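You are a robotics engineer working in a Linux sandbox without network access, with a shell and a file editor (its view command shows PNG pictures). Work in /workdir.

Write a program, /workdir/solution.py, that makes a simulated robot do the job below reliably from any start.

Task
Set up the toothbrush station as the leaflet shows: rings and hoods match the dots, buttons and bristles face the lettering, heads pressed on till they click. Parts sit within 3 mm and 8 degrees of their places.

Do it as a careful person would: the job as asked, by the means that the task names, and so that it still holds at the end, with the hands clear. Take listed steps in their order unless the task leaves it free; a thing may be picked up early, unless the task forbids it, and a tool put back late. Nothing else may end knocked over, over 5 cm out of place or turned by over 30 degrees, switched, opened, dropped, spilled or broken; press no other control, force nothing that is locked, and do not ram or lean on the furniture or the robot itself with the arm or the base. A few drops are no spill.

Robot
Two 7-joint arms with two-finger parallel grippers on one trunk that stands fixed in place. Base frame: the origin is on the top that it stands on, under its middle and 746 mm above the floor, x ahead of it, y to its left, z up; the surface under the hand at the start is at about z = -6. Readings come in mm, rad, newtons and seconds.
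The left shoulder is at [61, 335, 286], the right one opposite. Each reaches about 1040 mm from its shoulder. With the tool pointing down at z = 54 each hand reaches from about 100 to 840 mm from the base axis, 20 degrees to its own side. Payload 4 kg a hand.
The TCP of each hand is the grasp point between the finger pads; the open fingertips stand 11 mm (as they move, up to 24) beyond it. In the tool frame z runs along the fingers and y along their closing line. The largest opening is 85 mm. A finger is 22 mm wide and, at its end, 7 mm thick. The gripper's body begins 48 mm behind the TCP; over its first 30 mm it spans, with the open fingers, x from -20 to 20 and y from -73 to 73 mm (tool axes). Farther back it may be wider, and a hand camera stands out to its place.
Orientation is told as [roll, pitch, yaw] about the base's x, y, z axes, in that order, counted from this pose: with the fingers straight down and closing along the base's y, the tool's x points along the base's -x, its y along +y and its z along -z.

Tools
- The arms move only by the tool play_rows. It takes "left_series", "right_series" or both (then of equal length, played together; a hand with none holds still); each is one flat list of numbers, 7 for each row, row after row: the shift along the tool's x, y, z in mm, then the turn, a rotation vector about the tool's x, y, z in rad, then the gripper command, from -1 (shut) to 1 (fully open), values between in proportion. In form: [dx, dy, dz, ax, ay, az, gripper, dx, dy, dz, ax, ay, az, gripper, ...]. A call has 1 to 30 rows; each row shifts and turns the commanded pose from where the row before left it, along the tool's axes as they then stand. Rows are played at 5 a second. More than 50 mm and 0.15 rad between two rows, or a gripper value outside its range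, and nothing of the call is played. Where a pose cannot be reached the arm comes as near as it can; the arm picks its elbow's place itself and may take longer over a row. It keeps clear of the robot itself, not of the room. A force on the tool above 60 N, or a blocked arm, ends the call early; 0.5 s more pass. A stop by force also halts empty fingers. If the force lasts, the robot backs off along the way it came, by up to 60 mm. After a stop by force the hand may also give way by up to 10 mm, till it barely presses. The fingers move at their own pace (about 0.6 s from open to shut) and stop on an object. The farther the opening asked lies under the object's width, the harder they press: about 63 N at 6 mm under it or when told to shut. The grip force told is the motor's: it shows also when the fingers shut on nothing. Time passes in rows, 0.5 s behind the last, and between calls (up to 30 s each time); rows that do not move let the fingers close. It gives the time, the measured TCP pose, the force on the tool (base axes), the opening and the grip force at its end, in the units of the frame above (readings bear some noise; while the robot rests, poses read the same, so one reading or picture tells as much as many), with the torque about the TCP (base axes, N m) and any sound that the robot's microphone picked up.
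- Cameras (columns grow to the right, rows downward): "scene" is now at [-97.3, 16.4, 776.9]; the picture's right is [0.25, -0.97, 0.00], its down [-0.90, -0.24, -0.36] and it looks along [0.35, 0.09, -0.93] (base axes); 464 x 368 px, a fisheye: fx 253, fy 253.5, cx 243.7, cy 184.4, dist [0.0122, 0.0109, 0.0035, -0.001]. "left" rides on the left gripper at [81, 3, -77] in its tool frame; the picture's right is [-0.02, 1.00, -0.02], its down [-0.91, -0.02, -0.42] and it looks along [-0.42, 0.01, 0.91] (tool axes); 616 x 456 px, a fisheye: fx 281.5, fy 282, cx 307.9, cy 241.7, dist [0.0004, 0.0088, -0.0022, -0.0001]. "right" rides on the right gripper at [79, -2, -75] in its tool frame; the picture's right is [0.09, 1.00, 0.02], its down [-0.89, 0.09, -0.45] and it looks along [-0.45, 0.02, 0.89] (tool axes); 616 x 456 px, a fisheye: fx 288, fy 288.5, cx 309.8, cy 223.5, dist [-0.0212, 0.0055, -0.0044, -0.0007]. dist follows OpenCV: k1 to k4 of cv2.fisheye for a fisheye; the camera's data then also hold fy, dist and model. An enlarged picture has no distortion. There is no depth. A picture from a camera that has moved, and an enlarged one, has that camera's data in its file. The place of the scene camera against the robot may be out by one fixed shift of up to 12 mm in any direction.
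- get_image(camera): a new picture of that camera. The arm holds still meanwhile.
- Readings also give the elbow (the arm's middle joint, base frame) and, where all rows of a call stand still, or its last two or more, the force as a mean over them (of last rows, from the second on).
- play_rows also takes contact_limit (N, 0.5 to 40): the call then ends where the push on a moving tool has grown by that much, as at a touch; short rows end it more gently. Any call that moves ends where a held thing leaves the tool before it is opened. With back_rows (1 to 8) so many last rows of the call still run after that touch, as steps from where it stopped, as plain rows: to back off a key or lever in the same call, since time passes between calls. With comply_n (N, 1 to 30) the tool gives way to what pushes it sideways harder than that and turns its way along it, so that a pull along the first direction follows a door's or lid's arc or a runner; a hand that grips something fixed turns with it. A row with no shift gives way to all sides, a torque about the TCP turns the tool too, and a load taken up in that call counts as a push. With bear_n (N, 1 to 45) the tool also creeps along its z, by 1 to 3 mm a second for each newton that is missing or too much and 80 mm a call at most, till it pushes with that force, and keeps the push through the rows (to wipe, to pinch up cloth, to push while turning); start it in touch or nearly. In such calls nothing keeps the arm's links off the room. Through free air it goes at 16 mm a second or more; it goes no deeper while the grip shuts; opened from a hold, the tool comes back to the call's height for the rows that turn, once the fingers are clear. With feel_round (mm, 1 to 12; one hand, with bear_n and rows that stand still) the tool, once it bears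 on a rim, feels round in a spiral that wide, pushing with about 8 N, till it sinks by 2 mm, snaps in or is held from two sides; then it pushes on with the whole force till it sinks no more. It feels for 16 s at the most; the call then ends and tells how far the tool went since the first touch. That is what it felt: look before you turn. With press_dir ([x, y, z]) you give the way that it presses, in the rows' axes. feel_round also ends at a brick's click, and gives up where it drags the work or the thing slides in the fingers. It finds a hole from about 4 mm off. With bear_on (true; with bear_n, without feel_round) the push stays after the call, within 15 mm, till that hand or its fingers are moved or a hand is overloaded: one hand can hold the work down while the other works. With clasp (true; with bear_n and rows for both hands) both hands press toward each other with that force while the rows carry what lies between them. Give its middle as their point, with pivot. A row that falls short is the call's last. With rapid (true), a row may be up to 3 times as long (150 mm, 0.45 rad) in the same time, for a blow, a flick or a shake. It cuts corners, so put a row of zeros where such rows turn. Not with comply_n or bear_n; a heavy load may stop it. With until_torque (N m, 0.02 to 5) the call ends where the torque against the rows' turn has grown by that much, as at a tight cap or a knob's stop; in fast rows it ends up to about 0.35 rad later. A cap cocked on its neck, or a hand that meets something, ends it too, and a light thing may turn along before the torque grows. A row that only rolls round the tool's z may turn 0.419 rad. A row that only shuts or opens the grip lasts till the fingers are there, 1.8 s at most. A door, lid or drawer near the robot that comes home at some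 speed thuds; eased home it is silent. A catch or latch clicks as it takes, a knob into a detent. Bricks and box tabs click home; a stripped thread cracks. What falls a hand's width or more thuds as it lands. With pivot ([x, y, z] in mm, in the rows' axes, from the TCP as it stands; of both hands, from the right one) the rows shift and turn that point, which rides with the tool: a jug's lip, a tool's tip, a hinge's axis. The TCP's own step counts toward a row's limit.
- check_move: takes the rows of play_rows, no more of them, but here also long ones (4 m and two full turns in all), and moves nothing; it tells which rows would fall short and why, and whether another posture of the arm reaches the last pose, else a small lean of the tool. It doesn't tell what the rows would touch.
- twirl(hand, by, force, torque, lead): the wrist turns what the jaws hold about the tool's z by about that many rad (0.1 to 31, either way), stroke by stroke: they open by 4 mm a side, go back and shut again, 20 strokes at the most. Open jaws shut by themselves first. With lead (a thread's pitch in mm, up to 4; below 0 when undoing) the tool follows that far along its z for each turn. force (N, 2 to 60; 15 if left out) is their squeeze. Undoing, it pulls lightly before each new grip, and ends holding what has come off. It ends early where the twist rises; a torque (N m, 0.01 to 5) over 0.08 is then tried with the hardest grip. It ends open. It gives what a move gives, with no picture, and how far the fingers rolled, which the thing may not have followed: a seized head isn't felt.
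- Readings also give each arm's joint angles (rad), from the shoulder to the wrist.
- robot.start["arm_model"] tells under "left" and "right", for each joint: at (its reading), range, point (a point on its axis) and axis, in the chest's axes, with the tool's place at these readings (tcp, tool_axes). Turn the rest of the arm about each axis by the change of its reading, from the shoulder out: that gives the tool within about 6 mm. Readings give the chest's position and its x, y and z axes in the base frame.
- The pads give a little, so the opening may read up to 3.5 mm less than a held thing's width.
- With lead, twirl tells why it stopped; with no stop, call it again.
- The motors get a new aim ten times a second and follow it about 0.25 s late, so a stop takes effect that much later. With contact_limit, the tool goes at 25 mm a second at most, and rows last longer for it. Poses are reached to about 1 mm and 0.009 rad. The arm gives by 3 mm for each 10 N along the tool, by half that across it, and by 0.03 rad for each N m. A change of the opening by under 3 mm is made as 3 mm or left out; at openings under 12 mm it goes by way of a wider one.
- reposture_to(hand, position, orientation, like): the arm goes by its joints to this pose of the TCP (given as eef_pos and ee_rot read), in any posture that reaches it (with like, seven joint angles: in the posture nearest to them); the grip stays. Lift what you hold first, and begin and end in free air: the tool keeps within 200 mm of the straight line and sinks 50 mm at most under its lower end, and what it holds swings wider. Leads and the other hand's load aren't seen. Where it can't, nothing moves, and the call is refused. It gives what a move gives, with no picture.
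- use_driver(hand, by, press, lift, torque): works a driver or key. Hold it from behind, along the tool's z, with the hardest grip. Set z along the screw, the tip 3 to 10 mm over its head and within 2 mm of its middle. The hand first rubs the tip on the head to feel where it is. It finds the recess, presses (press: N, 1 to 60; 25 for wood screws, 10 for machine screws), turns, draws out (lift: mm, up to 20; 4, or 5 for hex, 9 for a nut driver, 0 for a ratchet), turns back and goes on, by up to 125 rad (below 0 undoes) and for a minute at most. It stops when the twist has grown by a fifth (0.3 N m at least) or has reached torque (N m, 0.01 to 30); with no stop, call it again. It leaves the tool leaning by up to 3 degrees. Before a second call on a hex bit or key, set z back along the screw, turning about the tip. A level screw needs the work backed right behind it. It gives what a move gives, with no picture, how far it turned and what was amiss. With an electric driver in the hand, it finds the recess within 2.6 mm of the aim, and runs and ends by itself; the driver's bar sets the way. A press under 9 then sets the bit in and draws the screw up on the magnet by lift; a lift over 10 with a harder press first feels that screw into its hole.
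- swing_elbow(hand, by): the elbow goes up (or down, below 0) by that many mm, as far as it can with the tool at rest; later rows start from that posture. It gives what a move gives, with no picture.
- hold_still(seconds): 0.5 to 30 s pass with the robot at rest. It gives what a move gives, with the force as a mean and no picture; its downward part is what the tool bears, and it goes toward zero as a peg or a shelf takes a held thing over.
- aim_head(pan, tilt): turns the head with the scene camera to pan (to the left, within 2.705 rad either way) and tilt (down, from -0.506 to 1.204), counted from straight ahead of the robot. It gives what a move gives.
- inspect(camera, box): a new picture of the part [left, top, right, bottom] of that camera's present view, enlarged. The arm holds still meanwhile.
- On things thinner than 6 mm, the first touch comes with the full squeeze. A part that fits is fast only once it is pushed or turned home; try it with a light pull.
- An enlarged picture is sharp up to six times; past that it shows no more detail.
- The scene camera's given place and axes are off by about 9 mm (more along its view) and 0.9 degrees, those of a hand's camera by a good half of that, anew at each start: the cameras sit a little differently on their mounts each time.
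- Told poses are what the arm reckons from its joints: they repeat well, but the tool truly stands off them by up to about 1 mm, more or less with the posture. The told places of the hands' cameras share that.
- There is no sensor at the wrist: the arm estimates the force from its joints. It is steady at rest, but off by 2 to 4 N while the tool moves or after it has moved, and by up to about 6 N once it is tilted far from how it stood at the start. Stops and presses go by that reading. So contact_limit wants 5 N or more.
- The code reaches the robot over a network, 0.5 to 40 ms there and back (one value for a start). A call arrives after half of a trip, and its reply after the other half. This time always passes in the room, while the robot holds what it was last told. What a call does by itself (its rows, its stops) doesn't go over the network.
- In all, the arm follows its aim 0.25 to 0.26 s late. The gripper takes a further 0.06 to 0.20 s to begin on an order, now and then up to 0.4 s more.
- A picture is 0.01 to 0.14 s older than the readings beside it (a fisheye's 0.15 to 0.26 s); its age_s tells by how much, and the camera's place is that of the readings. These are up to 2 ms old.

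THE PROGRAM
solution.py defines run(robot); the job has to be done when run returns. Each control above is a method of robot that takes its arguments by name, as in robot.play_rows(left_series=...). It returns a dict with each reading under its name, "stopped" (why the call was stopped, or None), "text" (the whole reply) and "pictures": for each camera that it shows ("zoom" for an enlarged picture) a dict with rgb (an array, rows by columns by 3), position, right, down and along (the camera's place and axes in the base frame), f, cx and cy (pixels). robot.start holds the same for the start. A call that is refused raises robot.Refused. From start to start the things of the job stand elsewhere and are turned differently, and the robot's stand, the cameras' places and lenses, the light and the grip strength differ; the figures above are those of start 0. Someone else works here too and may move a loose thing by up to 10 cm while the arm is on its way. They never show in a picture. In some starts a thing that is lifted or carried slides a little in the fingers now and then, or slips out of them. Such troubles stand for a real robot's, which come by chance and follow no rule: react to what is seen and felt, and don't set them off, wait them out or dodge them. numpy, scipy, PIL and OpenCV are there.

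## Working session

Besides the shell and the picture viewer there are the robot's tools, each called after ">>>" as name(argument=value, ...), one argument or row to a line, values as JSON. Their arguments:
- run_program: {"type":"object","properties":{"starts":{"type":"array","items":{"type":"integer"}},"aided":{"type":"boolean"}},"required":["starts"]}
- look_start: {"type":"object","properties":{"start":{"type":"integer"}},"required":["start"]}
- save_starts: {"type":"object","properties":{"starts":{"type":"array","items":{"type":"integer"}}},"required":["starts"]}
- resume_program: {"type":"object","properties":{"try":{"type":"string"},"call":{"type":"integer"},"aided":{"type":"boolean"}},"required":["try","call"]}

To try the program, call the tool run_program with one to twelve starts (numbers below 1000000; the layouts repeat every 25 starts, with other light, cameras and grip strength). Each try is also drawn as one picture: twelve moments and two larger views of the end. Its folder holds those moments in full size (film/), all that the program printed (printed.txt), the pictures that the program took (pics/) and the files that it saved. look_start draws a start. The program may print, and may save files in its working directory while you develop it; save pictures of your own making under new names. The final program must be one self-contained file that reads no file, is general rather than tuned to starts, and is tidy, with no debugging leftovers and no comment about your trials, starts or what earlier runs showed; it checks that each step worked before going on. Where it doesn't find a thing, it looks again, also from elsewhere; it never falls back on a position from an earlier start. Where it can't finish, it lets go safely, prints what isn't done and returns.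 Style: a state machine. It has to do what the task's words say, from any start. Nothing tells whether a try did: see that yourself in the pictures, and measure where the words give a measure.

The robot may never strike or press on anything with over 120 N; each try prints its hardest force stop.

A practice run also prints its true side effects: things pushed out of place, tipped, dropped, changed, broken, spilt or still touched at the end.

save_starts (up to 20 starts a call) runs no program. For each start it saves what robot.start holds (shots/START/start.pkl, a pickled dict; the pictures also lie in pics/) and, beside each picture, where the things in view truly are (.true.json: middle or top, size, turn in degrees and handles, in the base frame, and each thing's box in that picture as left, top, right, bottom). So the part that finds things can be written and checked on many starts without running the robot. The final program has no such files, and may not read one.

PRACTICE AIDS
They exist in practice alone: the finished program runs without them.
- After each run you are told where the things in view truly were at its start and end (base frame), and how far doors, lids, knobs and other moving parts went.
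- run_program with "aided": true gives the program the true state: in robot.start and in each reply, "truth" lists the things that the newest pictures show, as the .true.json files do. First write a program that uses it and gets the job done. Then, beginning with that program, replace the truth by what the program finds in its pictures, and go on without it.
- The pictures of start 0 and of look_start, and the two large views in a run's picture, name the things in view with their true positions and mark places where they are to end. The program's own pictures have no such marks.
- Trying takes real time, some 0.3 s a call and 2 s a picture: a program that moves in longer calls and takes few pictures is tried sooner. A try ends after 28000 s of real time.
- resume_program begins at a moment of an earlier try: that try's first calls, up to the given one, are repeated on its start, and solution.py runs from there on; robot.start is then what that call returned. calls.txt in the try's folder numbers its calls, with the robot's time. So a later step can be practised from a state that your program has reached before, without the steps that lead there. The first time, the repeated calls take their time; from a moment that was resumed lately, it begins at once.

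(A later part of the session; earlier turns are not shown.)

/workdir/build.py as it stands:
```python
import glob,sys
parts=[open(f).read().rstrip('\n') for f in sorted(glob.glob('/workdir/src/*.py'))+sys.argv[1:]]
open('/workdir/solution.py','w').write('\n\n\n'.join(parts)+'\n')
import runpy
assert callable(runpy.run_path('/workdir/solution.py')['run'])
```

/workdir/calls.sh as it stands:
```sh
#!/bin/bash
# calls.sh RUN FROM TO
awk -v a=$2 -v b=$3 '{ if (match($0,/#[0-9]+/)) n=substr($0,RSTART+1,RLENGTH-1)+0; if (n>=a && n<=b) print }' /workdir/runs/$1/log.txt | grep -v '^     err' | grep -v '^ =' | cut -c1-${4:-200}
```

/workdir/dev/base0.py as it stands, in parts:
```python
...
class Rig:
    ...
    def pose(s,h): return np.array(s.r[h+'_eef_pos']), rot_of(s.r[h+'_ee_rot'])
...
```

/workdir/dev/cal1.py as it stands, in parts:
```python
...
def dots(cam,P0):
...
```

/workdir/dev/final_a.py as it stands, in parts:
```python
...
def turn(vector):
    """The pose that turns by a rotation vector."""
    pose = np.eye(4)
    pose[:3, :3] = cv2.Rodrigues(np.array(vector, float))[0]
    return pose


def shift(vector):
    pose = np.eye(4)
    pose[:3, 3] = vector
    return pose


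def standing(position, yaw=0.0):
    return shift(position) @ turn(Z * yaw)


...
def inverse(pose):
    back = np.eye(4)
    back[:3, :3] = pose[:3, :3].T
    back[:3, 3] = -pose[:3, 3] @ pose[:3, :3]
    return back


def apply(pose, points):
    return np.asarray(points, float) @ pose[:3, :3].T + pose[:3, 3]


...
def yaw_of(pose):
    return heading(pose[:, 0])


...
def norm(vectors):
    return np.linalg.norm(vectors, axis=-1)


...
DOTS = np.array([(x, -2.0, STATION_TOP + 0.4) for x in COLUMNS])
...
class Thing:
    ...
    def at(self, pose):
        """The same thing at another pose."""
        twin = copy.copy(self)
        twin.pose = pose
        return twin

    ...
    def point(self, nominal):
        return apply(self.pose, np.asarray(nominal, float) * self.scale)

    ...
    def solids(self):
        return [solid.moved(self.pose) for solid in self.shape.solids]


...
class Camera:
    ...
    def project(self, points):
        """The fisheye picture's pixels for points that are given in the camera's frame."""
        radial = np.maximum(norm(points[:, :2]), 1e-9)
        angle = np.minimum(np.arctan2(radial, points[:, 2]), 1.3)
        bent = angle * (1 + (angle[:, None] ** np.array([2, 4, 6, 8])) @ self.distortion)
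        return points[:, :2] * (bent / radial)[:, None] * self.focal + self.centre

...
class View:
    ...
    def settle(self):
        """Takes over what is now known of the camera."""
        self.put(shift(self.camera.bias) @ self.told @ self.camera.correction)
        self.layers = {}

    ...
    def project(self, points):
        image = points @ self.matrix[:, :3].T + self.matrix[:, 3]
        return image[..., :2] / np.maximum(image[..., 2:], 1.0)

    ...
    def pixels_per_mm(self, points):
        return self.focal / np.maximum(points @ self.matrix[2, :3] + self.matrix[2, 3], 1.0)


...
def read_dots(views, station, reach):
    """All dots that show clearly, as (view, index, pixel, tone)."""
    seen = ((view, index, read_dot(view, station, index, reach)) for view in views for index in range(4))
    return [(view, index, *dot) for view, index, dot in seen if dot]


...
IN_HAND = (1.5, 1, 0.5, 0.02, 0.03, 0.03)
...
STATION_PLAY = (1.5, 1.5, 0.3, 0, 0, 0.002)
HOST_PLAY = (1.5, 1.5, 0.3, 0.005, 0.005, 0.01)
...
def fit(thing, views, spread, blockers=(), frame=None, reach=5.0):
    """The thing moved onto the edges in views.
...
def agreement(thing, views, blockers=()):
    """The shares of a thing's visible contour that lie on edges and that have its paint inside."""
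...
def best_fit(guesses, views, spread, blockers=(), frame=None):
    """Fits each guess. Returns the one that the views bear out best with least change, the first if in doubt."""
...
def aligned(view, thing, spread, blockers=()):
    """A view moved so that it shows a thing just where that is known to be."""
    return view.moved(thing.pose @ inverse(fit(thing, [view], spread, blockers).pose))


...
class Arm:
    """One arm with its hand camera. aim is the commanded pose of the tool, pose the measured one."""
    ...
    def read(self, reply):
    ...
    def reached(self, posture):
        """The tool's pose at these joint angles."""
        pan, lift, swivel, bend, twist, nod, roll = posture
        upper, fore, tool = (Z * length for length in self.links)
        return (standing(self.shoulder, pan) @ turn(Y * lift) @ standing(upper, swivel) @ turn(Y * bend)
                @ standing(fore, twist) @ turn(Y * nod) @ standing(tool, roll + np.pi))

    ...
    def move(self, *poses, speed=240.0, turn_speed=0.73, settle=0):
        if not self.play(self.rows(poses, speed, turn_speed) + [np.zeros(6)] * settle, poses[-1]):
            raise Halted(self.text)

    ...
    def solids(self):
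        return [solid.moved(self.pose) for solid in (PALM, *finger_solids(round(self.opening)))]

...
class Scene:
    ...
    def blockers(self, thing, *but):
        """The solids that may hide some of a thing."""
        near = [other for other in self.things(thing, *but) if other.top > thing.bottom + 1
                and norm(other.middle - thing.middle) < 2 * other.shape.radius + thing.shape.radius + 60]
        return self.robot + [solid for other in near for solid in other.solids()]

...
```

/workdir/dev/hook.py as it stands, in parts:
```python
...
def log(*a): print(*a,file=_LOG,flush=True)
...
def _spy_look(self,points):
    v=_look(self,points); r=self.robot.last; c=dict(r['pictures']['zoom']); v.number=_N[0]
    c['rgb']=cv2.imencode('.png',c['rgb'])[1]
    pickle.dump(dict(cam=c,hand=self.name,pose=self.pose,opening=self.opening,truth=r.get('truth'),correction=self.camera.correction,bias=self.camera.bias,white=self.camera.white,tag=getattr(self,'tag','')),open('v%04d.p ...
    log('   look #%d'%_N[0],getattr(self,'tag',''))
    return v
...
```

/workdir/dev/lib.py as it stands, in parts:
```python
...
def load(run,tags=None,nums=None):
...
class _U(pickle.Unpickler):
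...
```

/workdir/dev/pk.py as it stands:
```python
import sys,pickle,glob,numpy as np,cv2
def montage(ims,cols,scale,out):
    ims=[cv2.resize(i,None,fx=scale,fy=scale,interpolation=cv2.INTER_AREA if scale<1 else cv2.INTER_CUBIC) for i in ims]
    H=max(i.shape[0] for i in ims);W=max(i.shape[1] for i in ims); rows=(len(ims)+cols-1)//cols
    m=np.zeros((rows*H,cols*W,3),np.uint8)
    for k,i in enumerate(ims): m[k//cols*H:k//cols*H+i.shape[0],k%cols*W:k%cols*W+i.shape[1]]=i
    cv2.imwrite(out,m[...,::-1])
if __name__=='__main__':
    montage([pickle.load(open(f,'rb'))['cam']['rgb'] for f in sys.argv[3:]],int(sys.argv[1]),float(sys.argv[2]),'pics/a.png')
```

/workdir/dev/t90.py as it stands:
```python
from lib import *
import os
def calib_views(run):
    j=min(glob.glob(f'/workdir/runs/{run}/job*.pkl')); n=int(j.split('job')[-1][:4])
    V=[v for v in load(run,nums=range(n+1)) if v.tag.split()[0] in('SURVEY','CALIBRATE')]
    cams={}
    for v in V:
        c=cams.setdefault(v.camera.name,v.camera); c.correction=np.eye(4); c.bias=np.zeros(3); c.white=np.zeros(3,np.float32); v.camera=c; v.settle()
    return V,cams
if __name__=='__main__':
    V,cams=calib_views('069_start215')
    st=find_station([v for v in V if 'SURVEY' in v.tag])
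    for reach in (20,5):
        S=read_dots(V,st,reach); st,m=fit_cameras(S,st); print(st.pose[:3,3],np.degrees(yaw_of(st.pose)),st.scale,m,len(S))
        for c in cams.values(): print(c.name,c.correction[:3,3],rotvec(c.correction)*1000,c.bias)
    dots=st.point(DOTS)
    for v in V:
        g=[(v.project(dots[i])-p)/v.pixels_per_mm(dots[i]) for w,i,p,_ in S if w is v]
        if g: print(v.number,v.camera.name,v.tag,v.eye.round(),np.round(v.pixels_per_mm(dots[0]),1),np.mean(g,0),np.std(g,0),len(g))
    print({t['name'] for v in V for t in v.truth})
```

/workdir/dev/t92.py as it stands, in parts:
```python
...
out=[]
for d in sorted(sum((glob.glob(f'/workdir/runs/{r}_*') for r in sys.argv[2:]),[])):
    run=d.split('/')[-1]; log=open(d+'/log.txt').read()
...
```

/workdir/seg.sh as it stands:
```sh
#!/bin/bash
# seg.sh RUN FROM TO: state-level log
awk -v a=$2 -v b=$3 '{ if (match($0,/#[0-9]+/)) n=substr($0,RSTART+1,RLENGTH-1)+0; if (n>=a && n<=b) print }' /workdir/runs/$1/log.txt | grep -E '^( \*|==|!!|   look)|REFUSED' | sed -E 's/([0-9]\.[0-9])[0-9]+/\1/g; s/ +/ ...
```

>>> run_program(
  starts=[215,202,205,208,211,214],
  aided=false,
)

```text
start 215: the program ran to its end; ended at 1476 s after 980 calls; force stops 0; side effects: none; picture: runs/071_start215/film.png
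truly, at the start (base frame, mm): toothbrush handle middle [178.0, 348.0, 81.0], turned 81.0 degrees; red ring middle [468.0, -133.0, -3.0], turned -47.0 degrees; red hood middle [602.0, -413.0, 8.0], turned 123.0 degrees; toothbrush handle middle [194.0, 294.0, 82.0], turned -176.0 degrees; yellow ring middle [531.0, -247.0, -3.0], turned -107.0 degrees; yellow hood middle [274.0, -395.0, 8.0], turned -91.0 degrees; toothbrush handle middle [210.0, 239.0, 82.0], turned -42.0 degrees; green ring middle [293.0, -547.0, -3.0], turned 152.0 degrees; green hood middle [214.0, -25.0, 8.0], turned -106.0 degrees; toothbrush handle middle [226.0, 185.0, 81.0], turned 15.0 degrees; blue ring middle [511.0, -203.0, -3.0], turned -132.0 degrees; blue hood middle [234.0, -261.0, 8.0], turned -122.0 degrees; rinsing beaker middle [445.0, 362.0, 33.0], turned -139.0 degrees; rinsing beaker middle [360.0, 334.0, 33.0], turned -156.0 degrees; floss tray middle [544.0, -403.0, 10.0], turned 110.0 degrees; sand timer middle [323.0, 272.0, 29.0], turned -128.0 degrees
truly, at the end (base frame, mm): toothbrush handle middle [356.0, -3.0, 87.0], turned -79.0 degrees; red ring middle [357.0, -3.0, 140.0], turned 41.0 degrees; red hood middle [353.0, -4.0, 212.0], turned 101.0 degrees; toothbrush handle middle [366.0, -53.0, 87.0], turned -77.0 degrees; yellow ring middle [366.0, -53.0, 140.0], turned -58.0 degrees; yellow hood middle [362.0, -54.0, 212.0], turned 102.0 degrees; toothbrush handle middle [377.0, -103.0, 87.0], turned -80.0 degrees; green ring middle [377.0, -103.0, 140.0], turned -110.0 degrees; green hood middle [372.0, -103.0, 212.0], turned -78.0 degrees; toothbrush handle middle [388.0, -153.0, 87.0], turned -76.0 degrees; blue ring middle [388.0, -153.0, 140.0],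 turned -170.0 degrees; blue hood middle [382.0, -153.0, 212.0], turned -78.0 degrees; rinsing beaker middle [315.0, 50.0, 45.0], turned 173.0 degrees; rinsing beaker middle [372.0, -218.0, 45.0], turned 141.0 degrees; floss tray middle [301.0, -61.0, 22.0], turned -78.0 degrees; sand timer middle [322.0, -163.0, 42.0], turned 169.0 degrees
The toothbrush station is set up.

start 202: the program ran to its end; ended at 1459 s after 934 calls; force stops 0; side effects: none; picture: runs/071_start202/film.png
truly, at the start (base frame, mm): toothbrush handle middle [305.0, 289.0, 74.0], turned 81.0 degrees; red ring middle [331.0, -489.0, -6.0], turned -156.0 degrees; red hood middle [203.0, -540.0, 4.0], turned 17.0 degrees; toothbrush handle middle [294.0, 236.0, 74.0], turned 137.0 degrees; yellow ring middle [411.0, -443.0, -6.0], turned 136.0 degrees; yellow hood middle [74.0, -473.0, 4.0], turned -148.0 degrees; toothbrush handle middle [282.0, 183.0, 74.0], turned -90.0 degrees; green ring middle [194.0, -445.0, 4.0], turned 46.0 degrees; green hood middle [188.0, -486.0, 14.0], turned 91.0 degrees; toothbrush handle middle [271.0, 130.0, 74.0], turned -153.0 degrees; blue ring middle [361.0, -181.0, -6.0], turned -76.0 degrees; blue hood middle [355.0, -272.0, 4.0], turned -108.0 degrees; rinsing beaker middle [431.0, 212.0, 28.0], turned 45.0 degrees; rinsing beaker middle [402.0, 94.0, 28.0], turned 86.0 degrees; floss tray middle [334.0, -403.0, 7.0], turned -109.0 degrees; sand timer middle [115.0, 122.0, 25.0], turned 36.0 degrees
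truly, at the end (base frame, mm): toothbrush handle middle [300.0, -67.0, 80.0], turned -104.0 degrees; red ring middle [309.0, -20.0, 130.0], turned -78.0 degrees; red hood middle [305.0, -19.0, 199.0], turned 79.0 degrees; toothbrush handle middle [309.0, -20.0, 80.0], turned -101.0 degrees; yellow ring middle [300.0, -66.0, 130.0], turned -159.0 degrees; yellow hood middle [295.0, -65.0, 199.0], turned 79.0 degrees; toothbrush handle middle [290.0, -115.0, 80.0], turned -101.0 degrees; green ring middle [290.0, -115.0, 130.0], turned 124.0 degrees; green hood middle [285.0, -114.0, 199.0], turned -102.0 degrees; toothbrush handle middle [281.0, -162.0, 80.0], turned -101.0 degrees; blue ring middle [280.0, -162.0, 130.0], turned 18.0 degrees; blue hood middle [277.0, -161.0, 199.0], turned -102.0 degrees; rinsing beaker middle [295.0, 43.0, 40.0], turned 3.0 degrees; rinsing beaker middle [242.0, -214.0, 40.0], turned 60.0 degrees; floss tray middle [239.0, -50.0, 18.0], turned -101.0 degrees; sand timer middle [219.0, -147.0, 37.0], turned 100.0 degrees
The toothbrush station is set up.

start 205: the program ran to its end; ended at 1793 s after 1067 calls; force stops 0; side effects: none; picture: runs/071_start205/film.png
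truly, at the start (base frame, mm): toothbrush handle middle [261.0, 445.0, 76.0], turned 113.0 degrees; red ring middle [430.0, -172.0, -1.0], turned 175.0 degrees; red hood middle [301.0, -441.0, 18.0], turned -30.0 degrees; toothbrush handle middle [268.0, 393.0, 76.0], turned 128.0 degrees; yellow ring middle [303.0, -228.0, 8.0], turned -179.0 degrees; yellow hood middle [212.0, -359.0, 8.0], turned -1.0 degrees; toothbrush handle middle [275.0, 340.0, 76.0], turned 82.0 degrees; green ring middle [191.0, -268.0, -1.0], turned -49.0 degrees; green hood middle [205.0, -457.0, 8.0], turned 105.0 degrees; toothbrush handle middle [282.0, 288.0, 76.0], turned -170.0 degrees; blue ring middle [377.0, -227.0, 8.0], turned -78.0 degrees; blue hood middle [227.0, -264.0, 4.0], turned 162.0 degrees; rinsing beaker middle [433.0, 489.0, 31.0], turned 42.0 degrees; rinsing beaker middle [338.0, 422.0, 31.0], turned -20.0 degrees; floss tray middle [505.0, -220.0, 11.0], turned -101.0 degrees; sand timer middle [179.0, -16.0, 29.0], turned 127.0 degrees
truly, at the end (base frame, mm): toothbrush handle middle [313.0, -2.0, 82.0], turned -86.0 degrees; red ring middle [308.0, 94.0, 131.0], turned -152.0 degrees; red hood middle [304.0, 94.0, 198.0], turned 94.0 degrees; toothbrush handle middle [311.0, 46.0, 82.0], turned -86.0 degrees; yellow ring middle [310.0, 46.0, 131.0], turned -145.0 degrees; yellow hood middle [306.0, 46.0, 198.0], turned -86.0 degrees; toothbrush handle middle [316.0, -49.0, 82.0], turned -87.0 degrees; green ring middle [313.0, -2.0, 131.0], turned -136.0 degrees; green hood middle [309.0, -3.0, 198.0], turned -87.0 degrees; toothbrush handle middle [308.0, 93.0, 82.0], turned -87.0 degrees; blue ring middle [315.0, -49.0, 131.0], turned -155.0 degrees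; blue hood middle [312.0, -50.0, 199.0], turned -86.0 degrees; rinsing beaker middle [278.0, 148.0, 43.0], turned -29.0 degrees; rinsing beaker middle [294.0, -107.0, 43.0], turned -91.0 degrees; floss tray middle [249.0, 46.0, 22.0], turned -86.0 degrees; sand timer middle [255.0, -49.0, 40.0], turned 101.0 degrees
The toothbrush station is set up.

start 208: the program ran to its end; ended at 1237 s after 853 calls; force stops 0; side effects: none; picture: runs/071_start208/film.png
truly, at the start (base frame, mm): toothbrush handle middle [314.0, 412.0, 76.0], turned 43.0 degrees; red ring middle [430.0, -170.0, -1.0], turned -17.0 degrees; red hood middle [153.0, -220.0, 9.0], turned -13.0 degrees; toothbrush handle middle [299.0, 362.0, 76.0], turned 169.0 degrees; yellow ring middle [210.0, -135.0, -1.0], turned -17.0 degrees; yellow hood middle [209.0, -476.0, 9.0], turned 161.0 degrees; toothbrush handle middle [285.0, 312.0, 76.0], turned 83.0 degrees; green ring middle [128.0, -389.0, -1.0], turned 160.0 degrees; green hood middle [389.0, -491.0, 9.0], turned -62.0 degrees; toothbrush handle middle [270.0, 261.0, 77.0], turned -3.0 degrees; blue ring middle [214.0, -337.0, -1.0], turned 73.0 degrees; blue hood middle [228.0, -390.0, 9.0], turned -16.0 degrees; rinsing beaker middle [144.0, 50.0, 32.0], turned 126.0 degrees; rinsing beaker middle [419.0, 311.0, 32.0], turned -179.0 degrees; floss tray middle [575.0, -340.0, 11.0], turned 164.0 degrees; sand timer middle [67.0, 225.0, 29.0], turned -105.0 degrees
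truly, at the end (base frame, mm): toothbrush handle middle [338.0, -37.0, 82.0], turned -85.0 degrees; red ring middle [331.0, 56.0, 130.0], turned -9.0 degrees; red hood middle [326.0, 56.0, 197.0], turned 95.0 degrees; toothbrush handle middle [343.0, -83.0, 82.0], turned -84.0 degrees; yellow ring middle [334.0, 9.0, 130.0], turned 3.0 degrees; yellow hood middle [330.0, 10.0, 197.0], turned -86.0 degrees; toothbrush handle middle [335.0, 9.0, 82.0], turned -85.0 degrees; green ring middle [338.0, -37.0, 130.0], turned 122.0 degrees; green hood middle [333.0, -37.0, 197.0], turned 95.0 degrees; toothbrush handle middle [331.0, 56.0, 82.0], turned -86.0 degrees; blue ring middle [343.0, -84.0, 130.0], turned -26.0 degrees; blue hood middle [339.0, -85.0, 197.0], turned -86.0 degrees; rinsing beaker middle [322.0, -141.0, 43.0], turned 116.0 degrees; rinsing beaker middle [301.0, 109.0, 43.0], turned 140.0 degrees; floss tray middle [274.0, 9.0, 22.0], turned -85.0 degrees; sand timer middle [282.0, -86.0, 40.0], turned 19.0 degrees
The toothbrush station is set up.

start 211: the program ran to its end; ended at 1473 s after 930 calls; force stops 0; side effects: none; picture: runs/071_start211/film.png
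truly, at the start (base frame, mm): toothbrush handle middle [227.0, 443.0, 84.0], turned 140.0 degrees; red ring middle [412.0, -193.0, 1.0], turned -65.0 degrees; red hood middle [237.0, -490.0, 11.0], turned -89.0 degrees; toothbrush handle middle [220.0, 387.0, 83.0], turned 4.0 degrees; yellow hood middle [484.0, -288.0, 11.0], turned -169.0 degrees; toothbrush handle middle [213.0, 331.0, 83.0], turned 74.0 degrees; green ring middle [158.0, -159.0, 1.0], turned -41.0 degrees; green hood middle [507.0, -244.0, 11.0], turned 117.0 degrees; toothbrush handle middle [207.0, 275.0, 86.0], turned 115.0 degrees; blue ring middle [65.0, -120.0, 1.0], turned 45.0 degrees; blue hood middle [182.0, -425.0, 11.0], turned 78.0 degrees; rinsing beaker middle [139.0, 195.0, 36.0], turned 26.0 degrees; rinsing beaker middle [420.0, 440.0, 36.0], turned 86.0 degrees; floss tray middle [465.0, -374.0, 14.0], turned -160.0 degrees; sand timer middle [146.0, 383.0, 33.0], turned -62.0 degrees; brush head middle [357.0, -233.0, 46.0], turned -102.0 degrees
truly, at the end (base frame, mm): toothbrush handle middle [308.0, 35.0, 89.0], turned -84.0 degrees; red ring middle [303.0, 85.0, 141.0], turned 2.0 degrees; red hood middle [298.0, 85.0, 212.0], turned 96.0 degrees; toothbrush handle middle [319.0, -65.0, 89.0], turned -83.0 degrees; yellow ring middle [308.0, 35.0, 141.0], turned 72.0 degrees; yellow hood middle [304.0, 35.0, 213.0], turned -84.0 degrees; toothbrush handle middle [303.0, 85.0, 89.0], turned -85.0 degrees; green ring middle [313.0, -15.0, 141.0], turned -127.0 degrees; green hood middle [308.0, -15.0, 212.0], turned -84.0 degrees; toothbrush handle middle [313.0, -16.0, 89.0], turned -86.0 degrees; blue ring middle [319.0, -65.0, 141.0], turned -8.0 degrees;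 blue hood middle [313.0, -65.0, 213.0], turned -84.0 degrees; rinsing beaker middle [268.0, 142.0, 48.0], turned -42.0 degrees; rinsing beaker middle [297.0, -128.0, 48.0], turned 2.0 degrees; floss tray middle [243.0, 33.0, 26.0], turned -84.0 degrees; sand timer middle [253.0, -69.0, 45.0], turned -85.0 degrees
The toothbrush station is set up.

start 214: the program ran to its end; ended at 1349 s after 878 calls; force stops 0; side effects: none; picture: runs/071_start214/film.png
truly, at the start (base frame, mm): toothbrush handle middle [258.0, 431.0, 80.0], turned -34.0 degrees; red ring middle [256.0, -403.0, 2.0], turned -67.0 degrees; red hood middle [423.0, -205.0, 22.0], turned 78.0 degrees; toothbrush handle middle [280.0, 382.0, 80.0], turned 0.0 degrees; yellow ring middle [225.0, -21.0, 2.0], turned 36.0 degrees; yellow hood middle [442.0, -67.0, 11.0], turned -123.0 degrees; toothbrush handle middle [303.0, 333.0, 80.0], turned 23.0 degrees; green ring middle [163.0, -261.0, 2.0], turned -104.0 degrees; green hood middle [409.0, 46.0, 11.0], turned -88.0 degrees; toothbrush handle middle [325.0, 285.0, 80.0], turned 18.0 degrees; blue ring middle [214.0, -98.0, 2.0], turned 93.0 degrees; blue hood middle [561.0, -167.0, 11.0], turned -73.0 degrees; rinsing beaker middle [355.0, 521.0, 35.0], turned -46.0 degrees; rinsing beaker middle [431.0, 342.0, 35.0], turned -160.0 degrees; floss tray middle [550.0, -269.0, 14.0], turned -109.0 degrees; sand timer middle [452.0, 449.0, 32.0], turned -109.0 degrees
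truly, at the end (base frame, mm): toothbrush handle middle [342.0, 31.0, 86.0], turned -82.0 degrees; red ring middle [330.0, 126.0, 136.0], turned 77.0 degrees; red hood middle [325.0, 127.0, 204.0], turned 98.0 degrees; toothbrush handle middle [329.0, 127.0, 86.0], turned -83.0 degrees; yellow ring middle [337.0, 79.0, 136.0], turned 134.0 degrees; yellow hood middle [333.0, 78.0, 204.0], turned -82.0 degrees; toothbrush handle middle [336.0, 79.0, 86.0], turned -83.0 degrees; green ring middle [342.0, 31.0, 136.0], turned 129.0 degrees; green hood middle [338.0, 32.0, 204.0], turned 98.0 degrees; toothbrush handle middle [350.0, -16.0, 86.0], turned -83.0 degrees; blue ring middle [350.0, -16.0, 136.0], turned 115.0 degrees; blue hood middle [346.0, -16.0, 204.0], turned 98.0 degrees; rinsing beaker middle [294.0, 178.0, 46.0], turned -113.0 degrees; rinsing beaker middle [331.0, -77.0, 46.0], turned 148.0 degrees; floss tray middle [273.0, 75.0, 25.0], turned -82.0 degrees; sand timer middle [287.0, -22.0, 43.0], turned -176.0 degrees
The toothbrush station is set up.
```

```bash
cd /workdir; python rep.py 071 900; grep -l -i "lean[ts] on\|leant\|leaned" runs/07[01]*/log.txt; cp -r src dev/src_071; python build.py; rm -f log.txt; md5sum solution.py; grep -n "open(\|pickle\|truth\|log(" solution.py; python -m pyflakes solution.py 2>&1 | head
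```

```text
## 071_start202
approach>SEARCH#199; found beaker (500 225 -10 | 0/0); == #451 handle WRENCH right cost 10 tilt 0 0 w 28 42 grasp [ 3 -0 114] (270 130 -4 | -149/0) cpu 1; approach>CHOOSE#886; wall 1533 cpu 147
## 071_start205
SLIP carry#422; found handle (179 -14 6 | 158/90); DET#541 handle l33; DET#582 handle l24
SLIP carry#832; found head (405 -125 2 | -63/86); DET#848 head r27
SLIP carry#918; found green hood (502 -215 3 | -113/90); DET#973 blue hood r24; approach>CHOOSE#979; DET#979 blue hood r23; DET#1016 green hood r21; wall 1862 cpu 370
## 071_start208
approach>SEARCH#158; found tray (521 -367 -4 | 163/0); insert>AIM#761x4; wall 1319 cpu 136
## 071_start211
DET#352 handle l13; DET#377 timer l32; wall 1477 cpu 211
## 071_start214
DET#130 green hood r9; approach>SEARCH#573; found blue ring (164 -65 -3 | 0/0); wall 1356 cpu 148
## 071_start215
verify>INSPECT#168; BAD tray[ 2 -1 8] 0/11; insert>AIM#641x3; verify>INSPECT#670x2; insert>AIM#783x5; verify>INSPECT#811; BAD blue hood[-3 0 12] -5/0; inspect>SEARCH#819; found blue hood (383 -153 194 | -78/1); approach>CHOOSE#891; grasp>SEARCH#898; found yellow hood (274 -396 -10 | 89/0); insert>AIM#932x3; wall 1497 cpu 173
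df9276554d26de490abfda2d1d223a80  solution.py
326:    level = np.log(np.asarray(rgb, np.float32) + 6)
649:        likelihood = 0.25 * np.log(support).sum(-1) - 0.5 * (errors ** 2).sum(-1)
python3.13: No module named pyflakes
```

```bash
cd /workdir; ./seg.sh 071_start215 630 680 150 | grep -v inspect; ./seg.sh 071_start215 775 812 150; cd dev; cat > t96.py <<'E'
from lib import *
import lib,re
for run in sys.argv[1:]:
    d='/workdir/runs/'+run; log=open(d+'/log.txt').read(); R=collections.defaultdict(list)
    for m in re.finditer(r'>> CARRY #\d+\n(?:(?!>> ).)*>> AIM #(\d+)\n(.*?)(?=>> )',log,re.S):
        nums=[int(x) for x in re.findall(r'look #(\d+)',m[2])]
        fs=glob.glob(d+'/job%04d_INSERT.pkl'%nums[-1]) if nums else []
        if not fs: continue
        j=lib._U(open(fs[0],'rb')).load(); arm,part,seat=j.arm,j.move.part,j.seat
        if not seat: continue
        own,aside=load(run,nums=nums)
        host,play=(seat.below.part,HOST_PLAY) if seat.below else (j.scene.station,STATION_PLAY)
        b=j.scene.blockers(host)+arm.solids(); host=fit(host,[own],play,b,shift(host.point(seat.offset))); aside=aligned(aside,host,STATION_PLAY,b)
        held=inverse(j.move.grasp); b=j.scene.blockers(part)+arm.solids()
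        slid=[part.at(shift(Z*-drop)@arm.pose@turn(Y*a)@held) for drop in(0,4,8,13) for a in(0,-0.08,0.08)]
        o=[]
        for sp in (IN_HAND,(2,2,0.5,0.02,0.03,0.03)):
            s=best_fit(slid,[own,aside],sp,b,arm.pose); o+=[*(inverse(arm.pose)@s.pose-held)[:3,3],agreement(s,[own],b)[0]]
        R[arm.name].append((part.kind,np.array(o)))
    for k,v in R.items():
        if '215' in run and k=='right':
            for kind,o in v: print(' ',kind,o)
        A=np.array([o for _,o in v]); print(run,k,len(A),'median',np.median(A,0),'max diff',np.abs(A[:,4:7]-A[:,:3]).max(0))
E
(OMP_NUM_THREADS=1 python t96.py 071_start215 071_start202 071_start208 > /tmp/o1 & OMP_NUM_THREADS=1 python t96.py 071_start211 071_start214 070_start207 > /tmp/o2; wait); cat /tmp/o1 /tmp/o2
```

```text
#630  * track head True [0.3 0.2 0.1] -0.4° [0.8 0.7] 
#638 #639  * aim head foot [ 1.0 1.2 -0.4] rot [-0.3 0.8 -0.2] [0.8 0.6] goal [-0.7 -0.5 0. ]
 * insert head [ 0.0 0.0 25.1] AIM clicks 0
!! insert -> AIM #641 head []
#643 #644  * aim head foot [-0.1 -0.1 -0.4 ] rot [ 0.0 -0.0 -0.5] [0.8 0.6] goal [-0.8 -0.7 -0. ]
 * insert head [ 0.0 0.6 25.2] AIM clicks 0
!! insert -> AIM #646 head []
#648 #649  * aim head foot [-0.0 0.3 -0.3] rot [-0.0 -0.0 -0.5] [0.8 0.6] goal [ 0.5 -0.3 0. ]
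 * insert head [ 0.6 0.7 25.7] AIM clicks 0
!! insert -> AIM #651 head []
#653 #654  * aim head foot [ 0.5 -0.0 -0.1] rot [ 0.0 -0.2 -0.9] [0.8 0.6] goal [-2.1 -0.9 -0. ]
 * insert head [ 0.4 0.4 15.9] PRESS clicks 0
 * press head [-0.0 0.3 1.9] RELEASE clicks 1
#670  * track head True [-2.5 -0.5 0.1] 0.3° [0.8 0.9] 
!! verify -> INSPECT #670 head []
== #678 head right cost 8.3 tilt 0.0 0.0 w 11.7 26 grasp [-0. 0. 77.4] (443.6 -353.0 -0.0 | -87.1° lean 0.0°) cpu 0.3
#780 #781  * aim blue hood foot [-3.1 1.4 -0.0] rot [-0.1 -5.2 0.2] [0.7 0.0] goal [-0.7 -2.5 0.0]
 * insert blue hood [-0.2 0.1 27.3] AIM clicks 0
!! insert -> AIM #783 blue hood []
#785 #786  * aim blue hood foot [-0.0 0.2 -0.3] rot [ 0.1 -0.1 0.0] [0.8 0.0] goal [-0.1 -2.7 0.0]
 * insert blue hood [-0.6 0.2 27.4] AIM clicks 0
!! insert -> AIM #788 blue hood []
#790 #791  * aim blue hood foot [ 0.2 0.1 -0.3] rot [-0.0 0.0 -0.0] [0.8 0.0] goal [ 0.6 -2.7 0.1]
 * insert blue hood [-0.3 0.2 27.5] AIM clicks 0
!! insert -> AIM #793 blue hood []
#795 #796  * aim blue hood foot [ 0.4 -0.3 -0.3] rot [ 0.1 0.5 -0.1] [0.8 0.0] goal [-2.3 -3.0 0.0]
 * insert blue hood [-0.5 0.1 27.4] AIM clicks 0
!! insert -> AIM #798 blue hood []
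#800 #801  * aim blue hood foot [-0.2 0.2 -0.2 ] rot [0.0 0.0 0.0] [0.8 0.1 ] goal [ 1.9 -2.1 0.1]
 * insert blue hood [ 0.0 0.7 27.7] AIM clicks 0
!! insert -> AIM #803 blue hood []
#805 #806  * aim blue hood foot [ 0.6 -0.0 -0.0] rot [0.1 0.4 0.0] [0.8 0.0] goal [-3.7 -3.5 0.1]
 * insert blue hood [-0.9 0.2 0.9] RELEASE clicks 0
#811  * track blue hood True [-0.7 -0.0 0.1] 1.0° [0.9 0.8] 
!! verify -> INSPECT #811 blue hood []
071_start215 left 7 median [ 0.59 -0.35  0.08  0.81  0.61 -0.38  0.1   0.82] max diff [0.09 0.05 0.12]
  tray [-0.49  1.72 -0.28  0.76 -0.61  1.73 -0.13  0.78]
  ring [ 0.56  1.3  -0.01  0.9   0.58  1.4  -0.01  0.92]
  ring [0.43 1.35 0.09 0.89 0.44 1.45 0.08 0.91]
  ring [-0.79  1.55 -0.08  0.91 -0.8   1.65 -0.07  0.93]
  ring [ 0.28  1.5  -0.1   0.9   0.29  1.59 -0.09  0.92]
  head [ 0.83  1.28 -0.57  0.8   0.79  1.39 -0.51  0.81]
  head [ 3.05 -0.05  7.95  0.61  3.02 -0.05  7.83  0.62]
  head [ 0.93  1.07 -0.25  0.79  0.93  1.17 -0.21  0.81]
  head [ 0.71  0.66 -0.48  0.78  0.16  0.55  0.06  0.74]
  hood [-2.57  1.45  0.01  0.78 -1.67  1.5  -0.57  0.77]
  hood [-0.35  1.48 -0.45  0.83 -0.39  1.59 -0.42  0.85]
  hood [-1.52  1.36 -0.53  0.71 -1.6   1.44 -0.5   0.75]
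  hood [-0.34  1.52 -0.46  0.82 -0.38  1.65 -0.43  0.86]
071_start215 right 13 median [ 0.28  1.36 -0.25  0.8   0.16  1.45 -0.13  0.81] max diff [0.9  0.13 0.59]
071_start202 right 14 median [0.1  0.08 0.12 0.89 0.12 0.07 0.1  0.89] max diff [0.21 0.21 0.18]
071_start202 left 6 median [-0.02 -0.24  0.08  0.86 -0.05 -0.27  0.09  0.86] max diff [0.04 0.03 0.02]
071_start208 left 7 median [ 0.17 -0.13 -0.02  0.9   0.19 -0.12 -0.03  0.9 ] max diff [0.04 0.05 0.02]
071_start208 right 13 median [ 0.4  -0.6   0.16  0.85  0.41 -0.65  0.16  0.87] max diff [0.1  0.09 0.03]
071_start211 right 12 median [-0.03 -0.3  -0.11  0.88 -0.05 -0.33 -0.11  0.9 ] max diff [0.18 0.09 0.08]
071_start211 left 8 median [ 0.16 -0.01  0.29  0.86  0.17 -0.02  0.27  0.86] max diff [0.06 0.06 0.03]
071_start214 left 10 median [ 0.05  0.09 -0.01  0.89  0.06  0.1  -0.    0.89] max diff [0.03 0.05 0.01]
071_start214 right 10 median [ 0.21 -0.2  -0.08  0.87  0.19 -0.22 -0.08  0.87] max diff [0.05 0.05 0.02]
070_start207 right 14 median [ 0.02  0.19 -0.01  0.86  0.03  0.24 -0.01  0.87] max diff [0.14 0.09 0.05]
070_start207 left 6 median [ 0.43  0.55 -0.29  0.8   0.43  0.52 -0.3   0.8 ] max diff [0.04 0.06 0.02]
```

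```bash
cd /workdir/dev; cat > t97.py <<'E'
from t90 import *
import lib,re
out={}
for d in sorted(sum((glob.glob(f'/workdir/runs/{r}_*') for r in sys.argv[2:]),[])):
    run=d.split('/')[-1]
    V,cams=calib_views(run); j=lib._U(open(min(glob.glob(d+'/job*.pkl')),'rb')).load(); st=j.scene.station
    for a in j.arms: cams[a.name].correction,cams[a.name].bias=a.camera.correction,a.camera.bias
    for v in V: v.settle()
    S=read_dots(V,st,5); dots=st.point(DOTS); log=open(d+'/log.txt').read()
    rec=[]
    for v in V:
        g=[(i,p) for w,i,p,_ in S if w is v]
        if g:
            head=log[:log.index('look #%d '%v.number)]
            q=eval(re.findall(r' %s \[.* q (\[.*?\])'%v.camera.name[0],head)[-1])
            rec.append(dict(n=v.number,hand=v.camera.name,told=v.told,f=v.focal,c=v.centre,dots=g,q=q,tool=v.tool,res=np.mean([(v.project(dots[i])-p)/v.pixels_per_mm(dots[i]) for i,p in g],0)))
    out[run]=dict(rec=rec,pose=st.pose,scale=st.scale,cams={k:(c.correction,c.bias) for k,c in cams.items()},arms={a.name:(a.shoulder,a.links,a.senses,a.mount) for a in j.arms})
    print(run,*['%s max %.2f rms %.2f bias %s'%(h[0],max(r),np.sqrt(np.mean(np.square(r))),cams[h].bias) for h in('left','right') for r in [[norm(x['res']) for x in rec if x['hand']==h]]])
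pickle.dump(out,open(sys.argv[1],'wb'))
E
(OMP_NUM_THREADS=1 python t97.py /tmp/c1.pkl 066 067 > /tmp/o1 & OMP_NUM_THREADS=1 python t97.py /tmp/c2.pkl 070 071 > /tmp/o2; wait); cat /tmp/o1 /tmp/o2 | sed 's/bias \[[^]]*\] r/r/'; cd ..; ./calls.sh 071_start215 74 112 200 | sed -E 's/F \[.*Tz [-0-9.]+//' | cut -c1-150
```

```text
066_start115 l max 0.13 rms 0.09 r max 0.30 rms 0.21 bias [-0.24  0.19  0.05]
066_start116 l max 0.43 rms 0.27 r max 0.40 rms 0.20 bias [ 0.15 -0.26  0.08]
066_start117 l max 0.22 rms 0.13 r max 0.42 rms 0.19 bias [ 0.   -0.6  -0.01]
066_start118 l max 0.30 rms 0.15 r max 0.16 rms 0.10 bias [-0.02 -0.15  0.23]
066_start119 l max 0.35 rms 0.19 r max 0.12 rms 0.09 bias [-0.08 -0.17  0.34]
066_start122 l max 0.16 rms 0.14 r max 0.14 rms 0.09 bias [-0.05 -0.07  0.1 ]
067_start111 l max 0.13 rms 0.10 r max 0.44 rms 0.27 bias [0.11 0.69 0.05]
067_start120 l max 0.29 rms 0.17 r max 0.58 rms 0.37 bias [-0.02 -0.05 -0.56]
067_start121 l max 0.22 rms 0.15 r max 0.20 rms 0.14 bias [ 0.17 -0.28  0.26]
067_start124 l max 0.14 rms 0.09 r max 0.11 rms 0.08 bias [-0.21  0.04 -0.29]
067_start143 l max 0.33 rms 0.16 r max 0.61 rms 0.30 bias [-0.12  0.03 -0.11]
067_start144 l max 0.56 rms 0.29 r max 1.05 rms 0.42 bias [-0.29  0.41  0.31]
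070_start201 l max 0.73 rms 0.38 r max 0.30 rms 0.16 bias [ 0.2   0.38 -0.39]
070_start204 l max 0.53 rms 0.24 r max 0.30 rms 0.19 bias [ 0.41  0.32 -0.27]
070_start207 l max 0.43 rms 0.30 r max 0.52 rms 0.26 bias [ 0.35 -0.11 -0.29]
070_start210 l max 0.60 rms 0.28 r max 0.31 rms 0.15 bias [0.08 0.07 0.4 ]
070_start213 l max 0.18 rms 0.13 r max 0.16 rms 0.10 bias [ 0.22 -0.08 -0.28]
070_start215 l max 0.43 rms 0.23 r max 1.72 rms 0.84 bias [-0.12 -0.46  0.92]
071_start202 l max 0.22 rms 0.12 r max 0.11 rms 0.07 bias [-0.01 -0.09  0.4 ]
071_start205 l max 0.10 rms 0.08 r max 0.15 rms 0.10 bias [-0.01 -0.19  0.  ]
071_start208 l max 0.20 rms 0.16 r max 1.99 rms 0.75 bias [-0.09 -0.16  0.15]
071_start211 l max 0.28 rms 0.17 r max 0.29 rms 0.18 bias [ 0.13  0.17 -0.05]
071_start214 l max 0.58 rms 0.25 r max 0.17 rms 0.11 bias [ 0.25 -0.13  0.41]
071_start215 l max 0.77 rms 0.36 r max 1.74 rms 0.86 bias [-0.01 -0.48  0.91]
   look #74 SURVEY
   look #75 SURVEY
   look #76 SURVEY
   look #77 SURVEY
   #78 90.2 play 1  r [398.0, -464.0, 330.0] [0.0, 0.421, -3.141]  o 85.1 0.0 q [-0.5, -0.1, 0.0, 2.0, -0.3, 0.9, 0.7]   
   #79 91.0 play 1  r [397.4, -464.0, 339.5] [0.002, 0.421, -3.141]  o 85.1 0.1 q [-0.5, -0.1, 0.0, 2.0, -0.3, 1.0, 0.7]   
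   #80 96.0 repo 0  r [378.0, -165.8, 339.1] [0.0, 0.417, -3.138]  o 85.1 0.1 q [0.6, -0.1, -0.1, 2.0, 0.3, 1.0, -0.8]   
   #81 97.0 play 2  r [378.1, -166.0, 339.0] [0.0, 0.417, -3.138]  o 85.1 0.0 q [0.6, -0.1, -0.1, 2.0, 0.3, 1.0, -0.8]   
   look #82 SURVEY
   look #83 SURVEY
   look #84 SURVEY
   look #85 SURVEY
   look #86 SURVEY
   look #87 SURVEY
   #88 98.0 play 1  r [378.0, -166.3, 330.1] [0.0, 0.417, -3.14]  o 85.1 0.1 q [0.6, -0.1, -0.1, 2.0, 0.3, 1.0, -0.8]   
   #89 98.8 play 1  r [378.2, -166.6, 339.0] [0.0, 0.417, -3.138]  o 85.1 0.1 q [0.6, -0.1, -0.1, 2.0, 0.3, 1.0, -0.8]   
   #90 105.6 repo 0  r [198.3, -148.8, 339.1] [-0.005, 0.417, -1.576]  o 85.1 0.1 q [0.4, -0.4, 0.0, 2.1, -0.4, 1.3, 1.3]   
   #91 106.5 play 2  r [198.3, -148.8, 339.0] [-0.005, 0.417, -1.576]  o 85.1 0.0 q [0.4, -0.4, 0.0, 2.1, -0.4, 1.3, 1.3]   
   look #92 SURVEY
   look #93 SURVEY
   look #94 SURVEY
   look #95 SURVEY
   look #96 SURVEY
>> CALIBRATE #96
   #97 109.2 play 1  r [198.6, -148.5, 330.1] [-0.005, 0.417, -1.576]  o 85.1 0.0 q [0.4, -0.4, 0.0, 2.2, -0.4, 1.2, 1.3]   
   #98 111.6 repo 0  r [327.3, -47.5, 329.9] [-0.005, 0.1, -0.539]  o 85.1 0.0 q [0.7, 0.2, 0.0, 1.5, -0.1, 1.4, 1.9]   
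   #99 113.0 play 4  r [326.9, -47.9, 257.2] [-0.004, 0.099, -0.541]  o 85.1 0.0 q [0.7, 0.3, -0.0, 1.7, -0.1, 1.2, 1.9]   
   look #100 CALIBRATE
   #101 114.0 play 2  r [326.6, -47.7, 330.0] [0.0, 0.098, -0.541]  o 85.1 0.0 q [0.7, 0.2, -0.0, 1.6, -0.1, 1.4, 1.9]   
   #102 117.1 play 13  r [374.6, 48.2, 275.4] [0.0, -0.199, -1.567]  o 85.1 0.0 q [1.1, 0.6, 0.2, 1.2, 0.0, 1.5, 0.7]   
   look #103 CALIBRATE
   #104 118.1 play 2  r [374.3, 48.4, 330.0] [0.002, -0.199, -1.567]  o 85.1 0.1 q [1.0, 0.6, 0.2, 1.0, 0.0, 1.7, 0.7]   
   #105 122.2 play 18  r [319.5, -112.6, 218.2] [0.002, 0.419, -2.941]  o 85.1 0.1 q [1.2, -0.0, 0.3, 2.3, 0.5, 0.6, -1.1]   
   look #106 CALIBRATE
   #107 123.4 play 3  r [318.9, -112.4, 330.2] [0.0, 0.421, -2.941]  o 85.1 0.0 q [1.3, -0.2, 0.3, 2.0, 0.4, 1.0, -1.0]   
   #108 126.8 repo 0  r [343.7, -128.9, 330.3] [-0.002, 0.099, 1.944]  o 85.1 0.0 q [0.8, 0.1, 0.1, 1.7, 0.1, 1.4, -1.9]   
   #109 128.2 play 4  r [343.1, -128.8, 248.0] [0.0, 0.098, 1.946]  o 85.1 0.1 q [0.7, 0.2, -0.0, 1.9, 0.1, 1.1, -1.9]   
   look #110 CALIBRATE
   #111 129.2 play 2  r [343.5, -128.9, 330.2] [-0.003, 0.098, 1.944]  o 85.1 0.2 q [0.7, 0.1, -0.0, 1.7, 0.1, 1.4, -1.9]   
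   #112 133.6 repo 0  r [280.2, -455.9, 365.3] [0.003, -0.328, 1.567]  o 85.1 0.0 q [-0.4, 0.0, 0.4, 1.7, -0.2, 1.7, -0.8]   
```

```bash
cd /workdir/dev; cat > t98.py <<'E'
from lib import *
D={**pickle.load(open('/tmp/c1.pkl','rb')),**pickle.load(open('/tmp/c2.pkl','rb'))}
def arm_of(d,h):
    a=Arm.__new__(Arm); a.shoulder,a.links,a.senses,a.mount=d['arms'][h]; return a
def solve(d,sj,sb=0.8,sf=0,skip=(),w=0.4):
    H=('left','right'); A={h:arm_of(d,h) for h in H}; R=[r for r in d['rec'] if r['n'] not in skip]
    for r in R:
        a=A[r['hand']]; q=np.array(r['q'])*a.senses; P=inverse(a.reached(q))
        r['J']=np.array([(a.reached(q+1e-4*e)@P-np.eye(4))/1e-4 for e in np.eye(7)])
    spread=np.array([5,5,7,.012,.012,.012,sb,sb,sb,*[sj]*7,sf])
    def f(x):
        E=dict(zip(H,x[5:].reshape(2,-1)*spread)); dots=apply(standing(x[:3],x[3]),DOTS*x[4]); g=[]
        for r in R:
            e=E[r['hand']]; P=shift(e[6:9])@(np.eye(4)+np.tensordot(e[9:16],r['J'],1))@r['told']@shift(e[:3])@turn(e[3:6])
            c=apply(np.linalg.inv(P),dots[[i for i,_ in r['dots']]]); u=(np.array([p for _,p in r['dots']])-r['c'])/r['f']*(1+e[16])
            r['g']=c[:,:2]-u*c[:,2:]; g.append(r['g'].ravel())
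        return np.concatenate(g+[w*x[5:]])
    x=np.r_[d['pose'][:3,3],yaw_of(d['pose']),d['scale'],np.zeros(34)]
    x=least_squares(f,x,x_scale='jac').x; x=least_squares(f,x,x_scale='jac',loss='soft_l1',f_scale=0.6).x; f(x)
    E=x[5:].reshape(2,-1)*spread
    return x,E,[np.sqrt(np.mean([norm(r['g'].mean(0))**2 for r in R if r['hand']==h])) for h in H]
if __name__=='__main__':
  for run in('071_start215','067_start144','070_start201','070_start207','071_start208'):
    for o in(dict(sj=0),dict(sj=0.002,sb=0.3),dict(sj=0.006,sb=0.3),dict(sj=0,sf=0.01)):
        x,E,r=solve(D[run],**o); print(run,o,x[:3],'%.4f'%x[4],np.array(r),'R mount',E[1,:3],'joints',E[1,9:]*1000)
E
python t98.py
```

```text
071_start215 {'sj': 0} [344.61 -84.01  -9.77] 1.0189 [0.36 0.81] R mount [-1.95  4.71  2.55] joints [0. 0. 0. 0. 0. 0. 0. 0.]
071_start215 {'sj': 0.002, 'sb': 0.3} [343.88 -83.33  -8.29] 1.0172 [0.06 0.22] R mount [-4.08  2.83  1.94] joints [-0.    1.34 -2.4  -2.01  3.77  2.24 -2.62  0.  ]
071_start215 {'sj': 0.006, 'sb': 0.3} [343.87 -82.85  -8.16] 1.0173 [0.03 0.12] R mount [-4.24  2.44  2.08] joints [ 1.78  3.53 -3.74 -4.79  4.25  4.03 -3.46  0.  ]
071_start215 {'sj': 0, 'sf': 0.01} [344.61 -84.    -9.75] 1.0192 [0.36 0.81] R mount [-2.02  4.71  3.66] joints [0.   0.   0.   0.   0.   0.   0.   2.84]
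067_start144 {'sj': 0} [ 304.49 -123.19   -3.  ] 0.9518 [0.29 0.42] R mount [1.21 0.34 3.61] joints [0. 0. 0. 0. 0. 0. 0. 0.]
067_start144 {'sj': 0.002, 'sb': 0.3} [ 304.29 -123.29   -3.31] 0.9510 [0.13 0.22] R mount [ 1.15 -0.12  4.12] joints [-0.53  1.07  0.57  0.06  1.24 -0.51 -0.99  0.  ]
067_start144 {'sj': 0.006, 'sb': 0.3} [ 304.29 -123.15   -3.9 ] 0.9510 [0.08 0.2 ] R mount [ 1.37 -0.41  4.59] joints [-1.14  2.21  1.21 -0.05  1.29 -1.03 -2.01  0.  ]
067_start144 {'sj': 0, 'sf': 0.01} [ 304.48 -123.17   -2.97] 0.9517 [0.29 0.42] R mount [1.17 0.38 5.49] joints [0.   0.   0.   0.   0.   0.   0.   4.93]
070_start201 {'sj': 0} [ 277.75 -154.64   -2.93] 1.0068 [0.38 0.16] R mount [-3.15  1.92 -3.32] joints [0. 0. 0. 0. 0. 0. 0. 0.]
070_start201 {'sj': 0.002, 'sb': 0.3} [ 277.17 -154.67   -2.35] 1.0051 [0.06 0.09] R mount [-3.01  1.87 -3.09] joints [ 0.73 -0.26  1.42  0.55  0.01 -0.51  0.67  0.  ]
070_start201 {'sj': 0.006, 'sb': 0.3} [ 277.24 -154.47   -2.32] 1.0053 [0.03 0.06] R mount [-2.83  1.86 -3.06] joints [ 0.43 -1.04  2.35  0.76 -0.01 -0.73  0.98  0.  ]
070_start201 {'sj': 0, 'sf': 0.01} [ 277.74 -154.64   -2.95] 1.0069 [0.38 0.15] R mount [-3.07  1.85 -4.4 ] joints [ 0.    0.    0.    0.    0.    0.    0.   -2.81]
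070_start207 {'sj': 0} [244.63 -48.98  -8.  ] 0.9746 [0.3  0.26] R mount [ 3.6  -1.15 -2.96] joints [0. 0. 0. 0. 0. 0. 0. 0.]
070_start207 {'sj': 0.002, 'sb': 0.3} [244.8  -49.19  -8.15] 0.9758 [0.25 0.06] R mount [ 3.54 -1.05 -3.18] joints [ 0.36 -0.11 -0.66  0.42 -1.22 -0.25 -0.12  0.  ]
070_start207 {'sj': 0.006, 'sb': 0.3} [244.75 -49.2   -7.84] 0.9767 [0.18 0.03] R mount [ 3.48 -0.89 -3.52] joints [ 1.1  -0.82 -1.06  0.49 -1.37 -0.01  0.09  0.  ]
070_start207 {'sj': 0, 'sf': 0.01} [244.63 -48.98  -8.01] 0.9750 [0.29 0.26] R mount [ 3.56 -1.12 -3.01] joints [0.   0.   0.   0.   0.   0.   0.   0.05]
071_start208 {'sj': 0} [311.18 -15.82  -4.79] 0.9330 [0.16 0.75] R mount [ 0.27  0.62 -0.12] joints [0. 0. 0. 0. 0. 0. 0. 0.]
071_start208 {'sj': 0.002, 'sb': 0.3} [311.27 -15.96  -4.57] 0.9350 [0.09 0.28] R mount [ 1.01  1.85 -1.95] joints [-1.97 -0.9   3.75 -0.3  -2.03  1.19  1.71  0.  ]
071_start208 {'sj': 0.006, 'sb': 0.3} [311.3  -16.39  -3.99] 0.9364 [0.06 0.13] R mount [ 1.19  2.27 -3.09] joints [-6.45 -1.81  7.28 -0.15 -2.28  2.01  2.71  0.  ]
071_start208 {'sj': 0, 'sf': 0.01} [311.19 -15.84  -4.77] 0.9323 [0.15 0.7 ] R mount [ 0.2   0.56 -2.23] joints [ 0.    0.    0.    0.    0.    0.    0.   -5.68]
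```

```bash
cd /workdir/dev; sed -i 's/\*\[sj\]\*7/*(sj*np.ones(7))/' t98.py; cat > t99.py <<'E'
from t98 import *
import re
O={'old':dict(sj=0),'j1':dict(sj=0.001,sb=0.3),'j2':dict(sj=0.002,sb=0.3),'j4':dict(sj=0.004,sb=0.3),
   'w':dict(sj=np.array([1,1,2,2,4,4,4])*1e-3,sb=0.3),'w2':dict(sj=np.array([2,2,4,4,8,8,8])*1e-3,sb=0.3),'j2b':dict(sj=0.002,sb=0.8)}
rows=[];rx=[];res=[]
for run,d in D.items():
    log=open(f'/workdir/runs/{run}/log.txt').read(); ys={'left':[],'right':[]}
    for m in re.finditer(r'== #\d+ [a-z ]+?  (left|right) cost(?:(?!\n==).)*? \* aim [a-z ]+ foot \[(.*?)\]',log,re.S): ys[m[1]].append([float(t) for t in m[2].split()])
    S={k:solve(d,**o) for k,o in O.items()}
    for i,h in enumerate(('left','right')):
        if len(ys[h])<4: continue
        y=np.median(ys[h],0); M=d['arms'][h][3]; p=np.array([0,0,20.])
        v=np.array([y+apply(M@shift(S[k][1][i,:3])@turn(S[k][1][i,3:6])@inverse(d['cams'][h][0])@inverse(M),p)-p for k in O])
        rows.append(v[:,1]); rx.append(v[:,0]); res.append([S[k][2][i] for k in O])
print(list(O)); R=np.array(rows); print(len(R),'y rms',np.sqrt((R**2).mean(0)),'max',abs(R).max(0)); print('resid',np.mean(res,0),np.max(res,0))
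E
OMP_NUM_THREADS=1 python t99.py
```

```text
['old', 'j1', 'j2', 'j4', 'w', 'w2', 'j2b']
48 y rms [0.35 0.23 0.26 0.29 0.26 0.28 0.29] max [1.29 0.69 0.82 0.96 0.85 0.95 1.07]
resid [0.22 0.13 0.1  0.08 0.1  0.09 0.1 ] [0.81 0.44 0.28 0.2  0.28 0.23 0.28]
```

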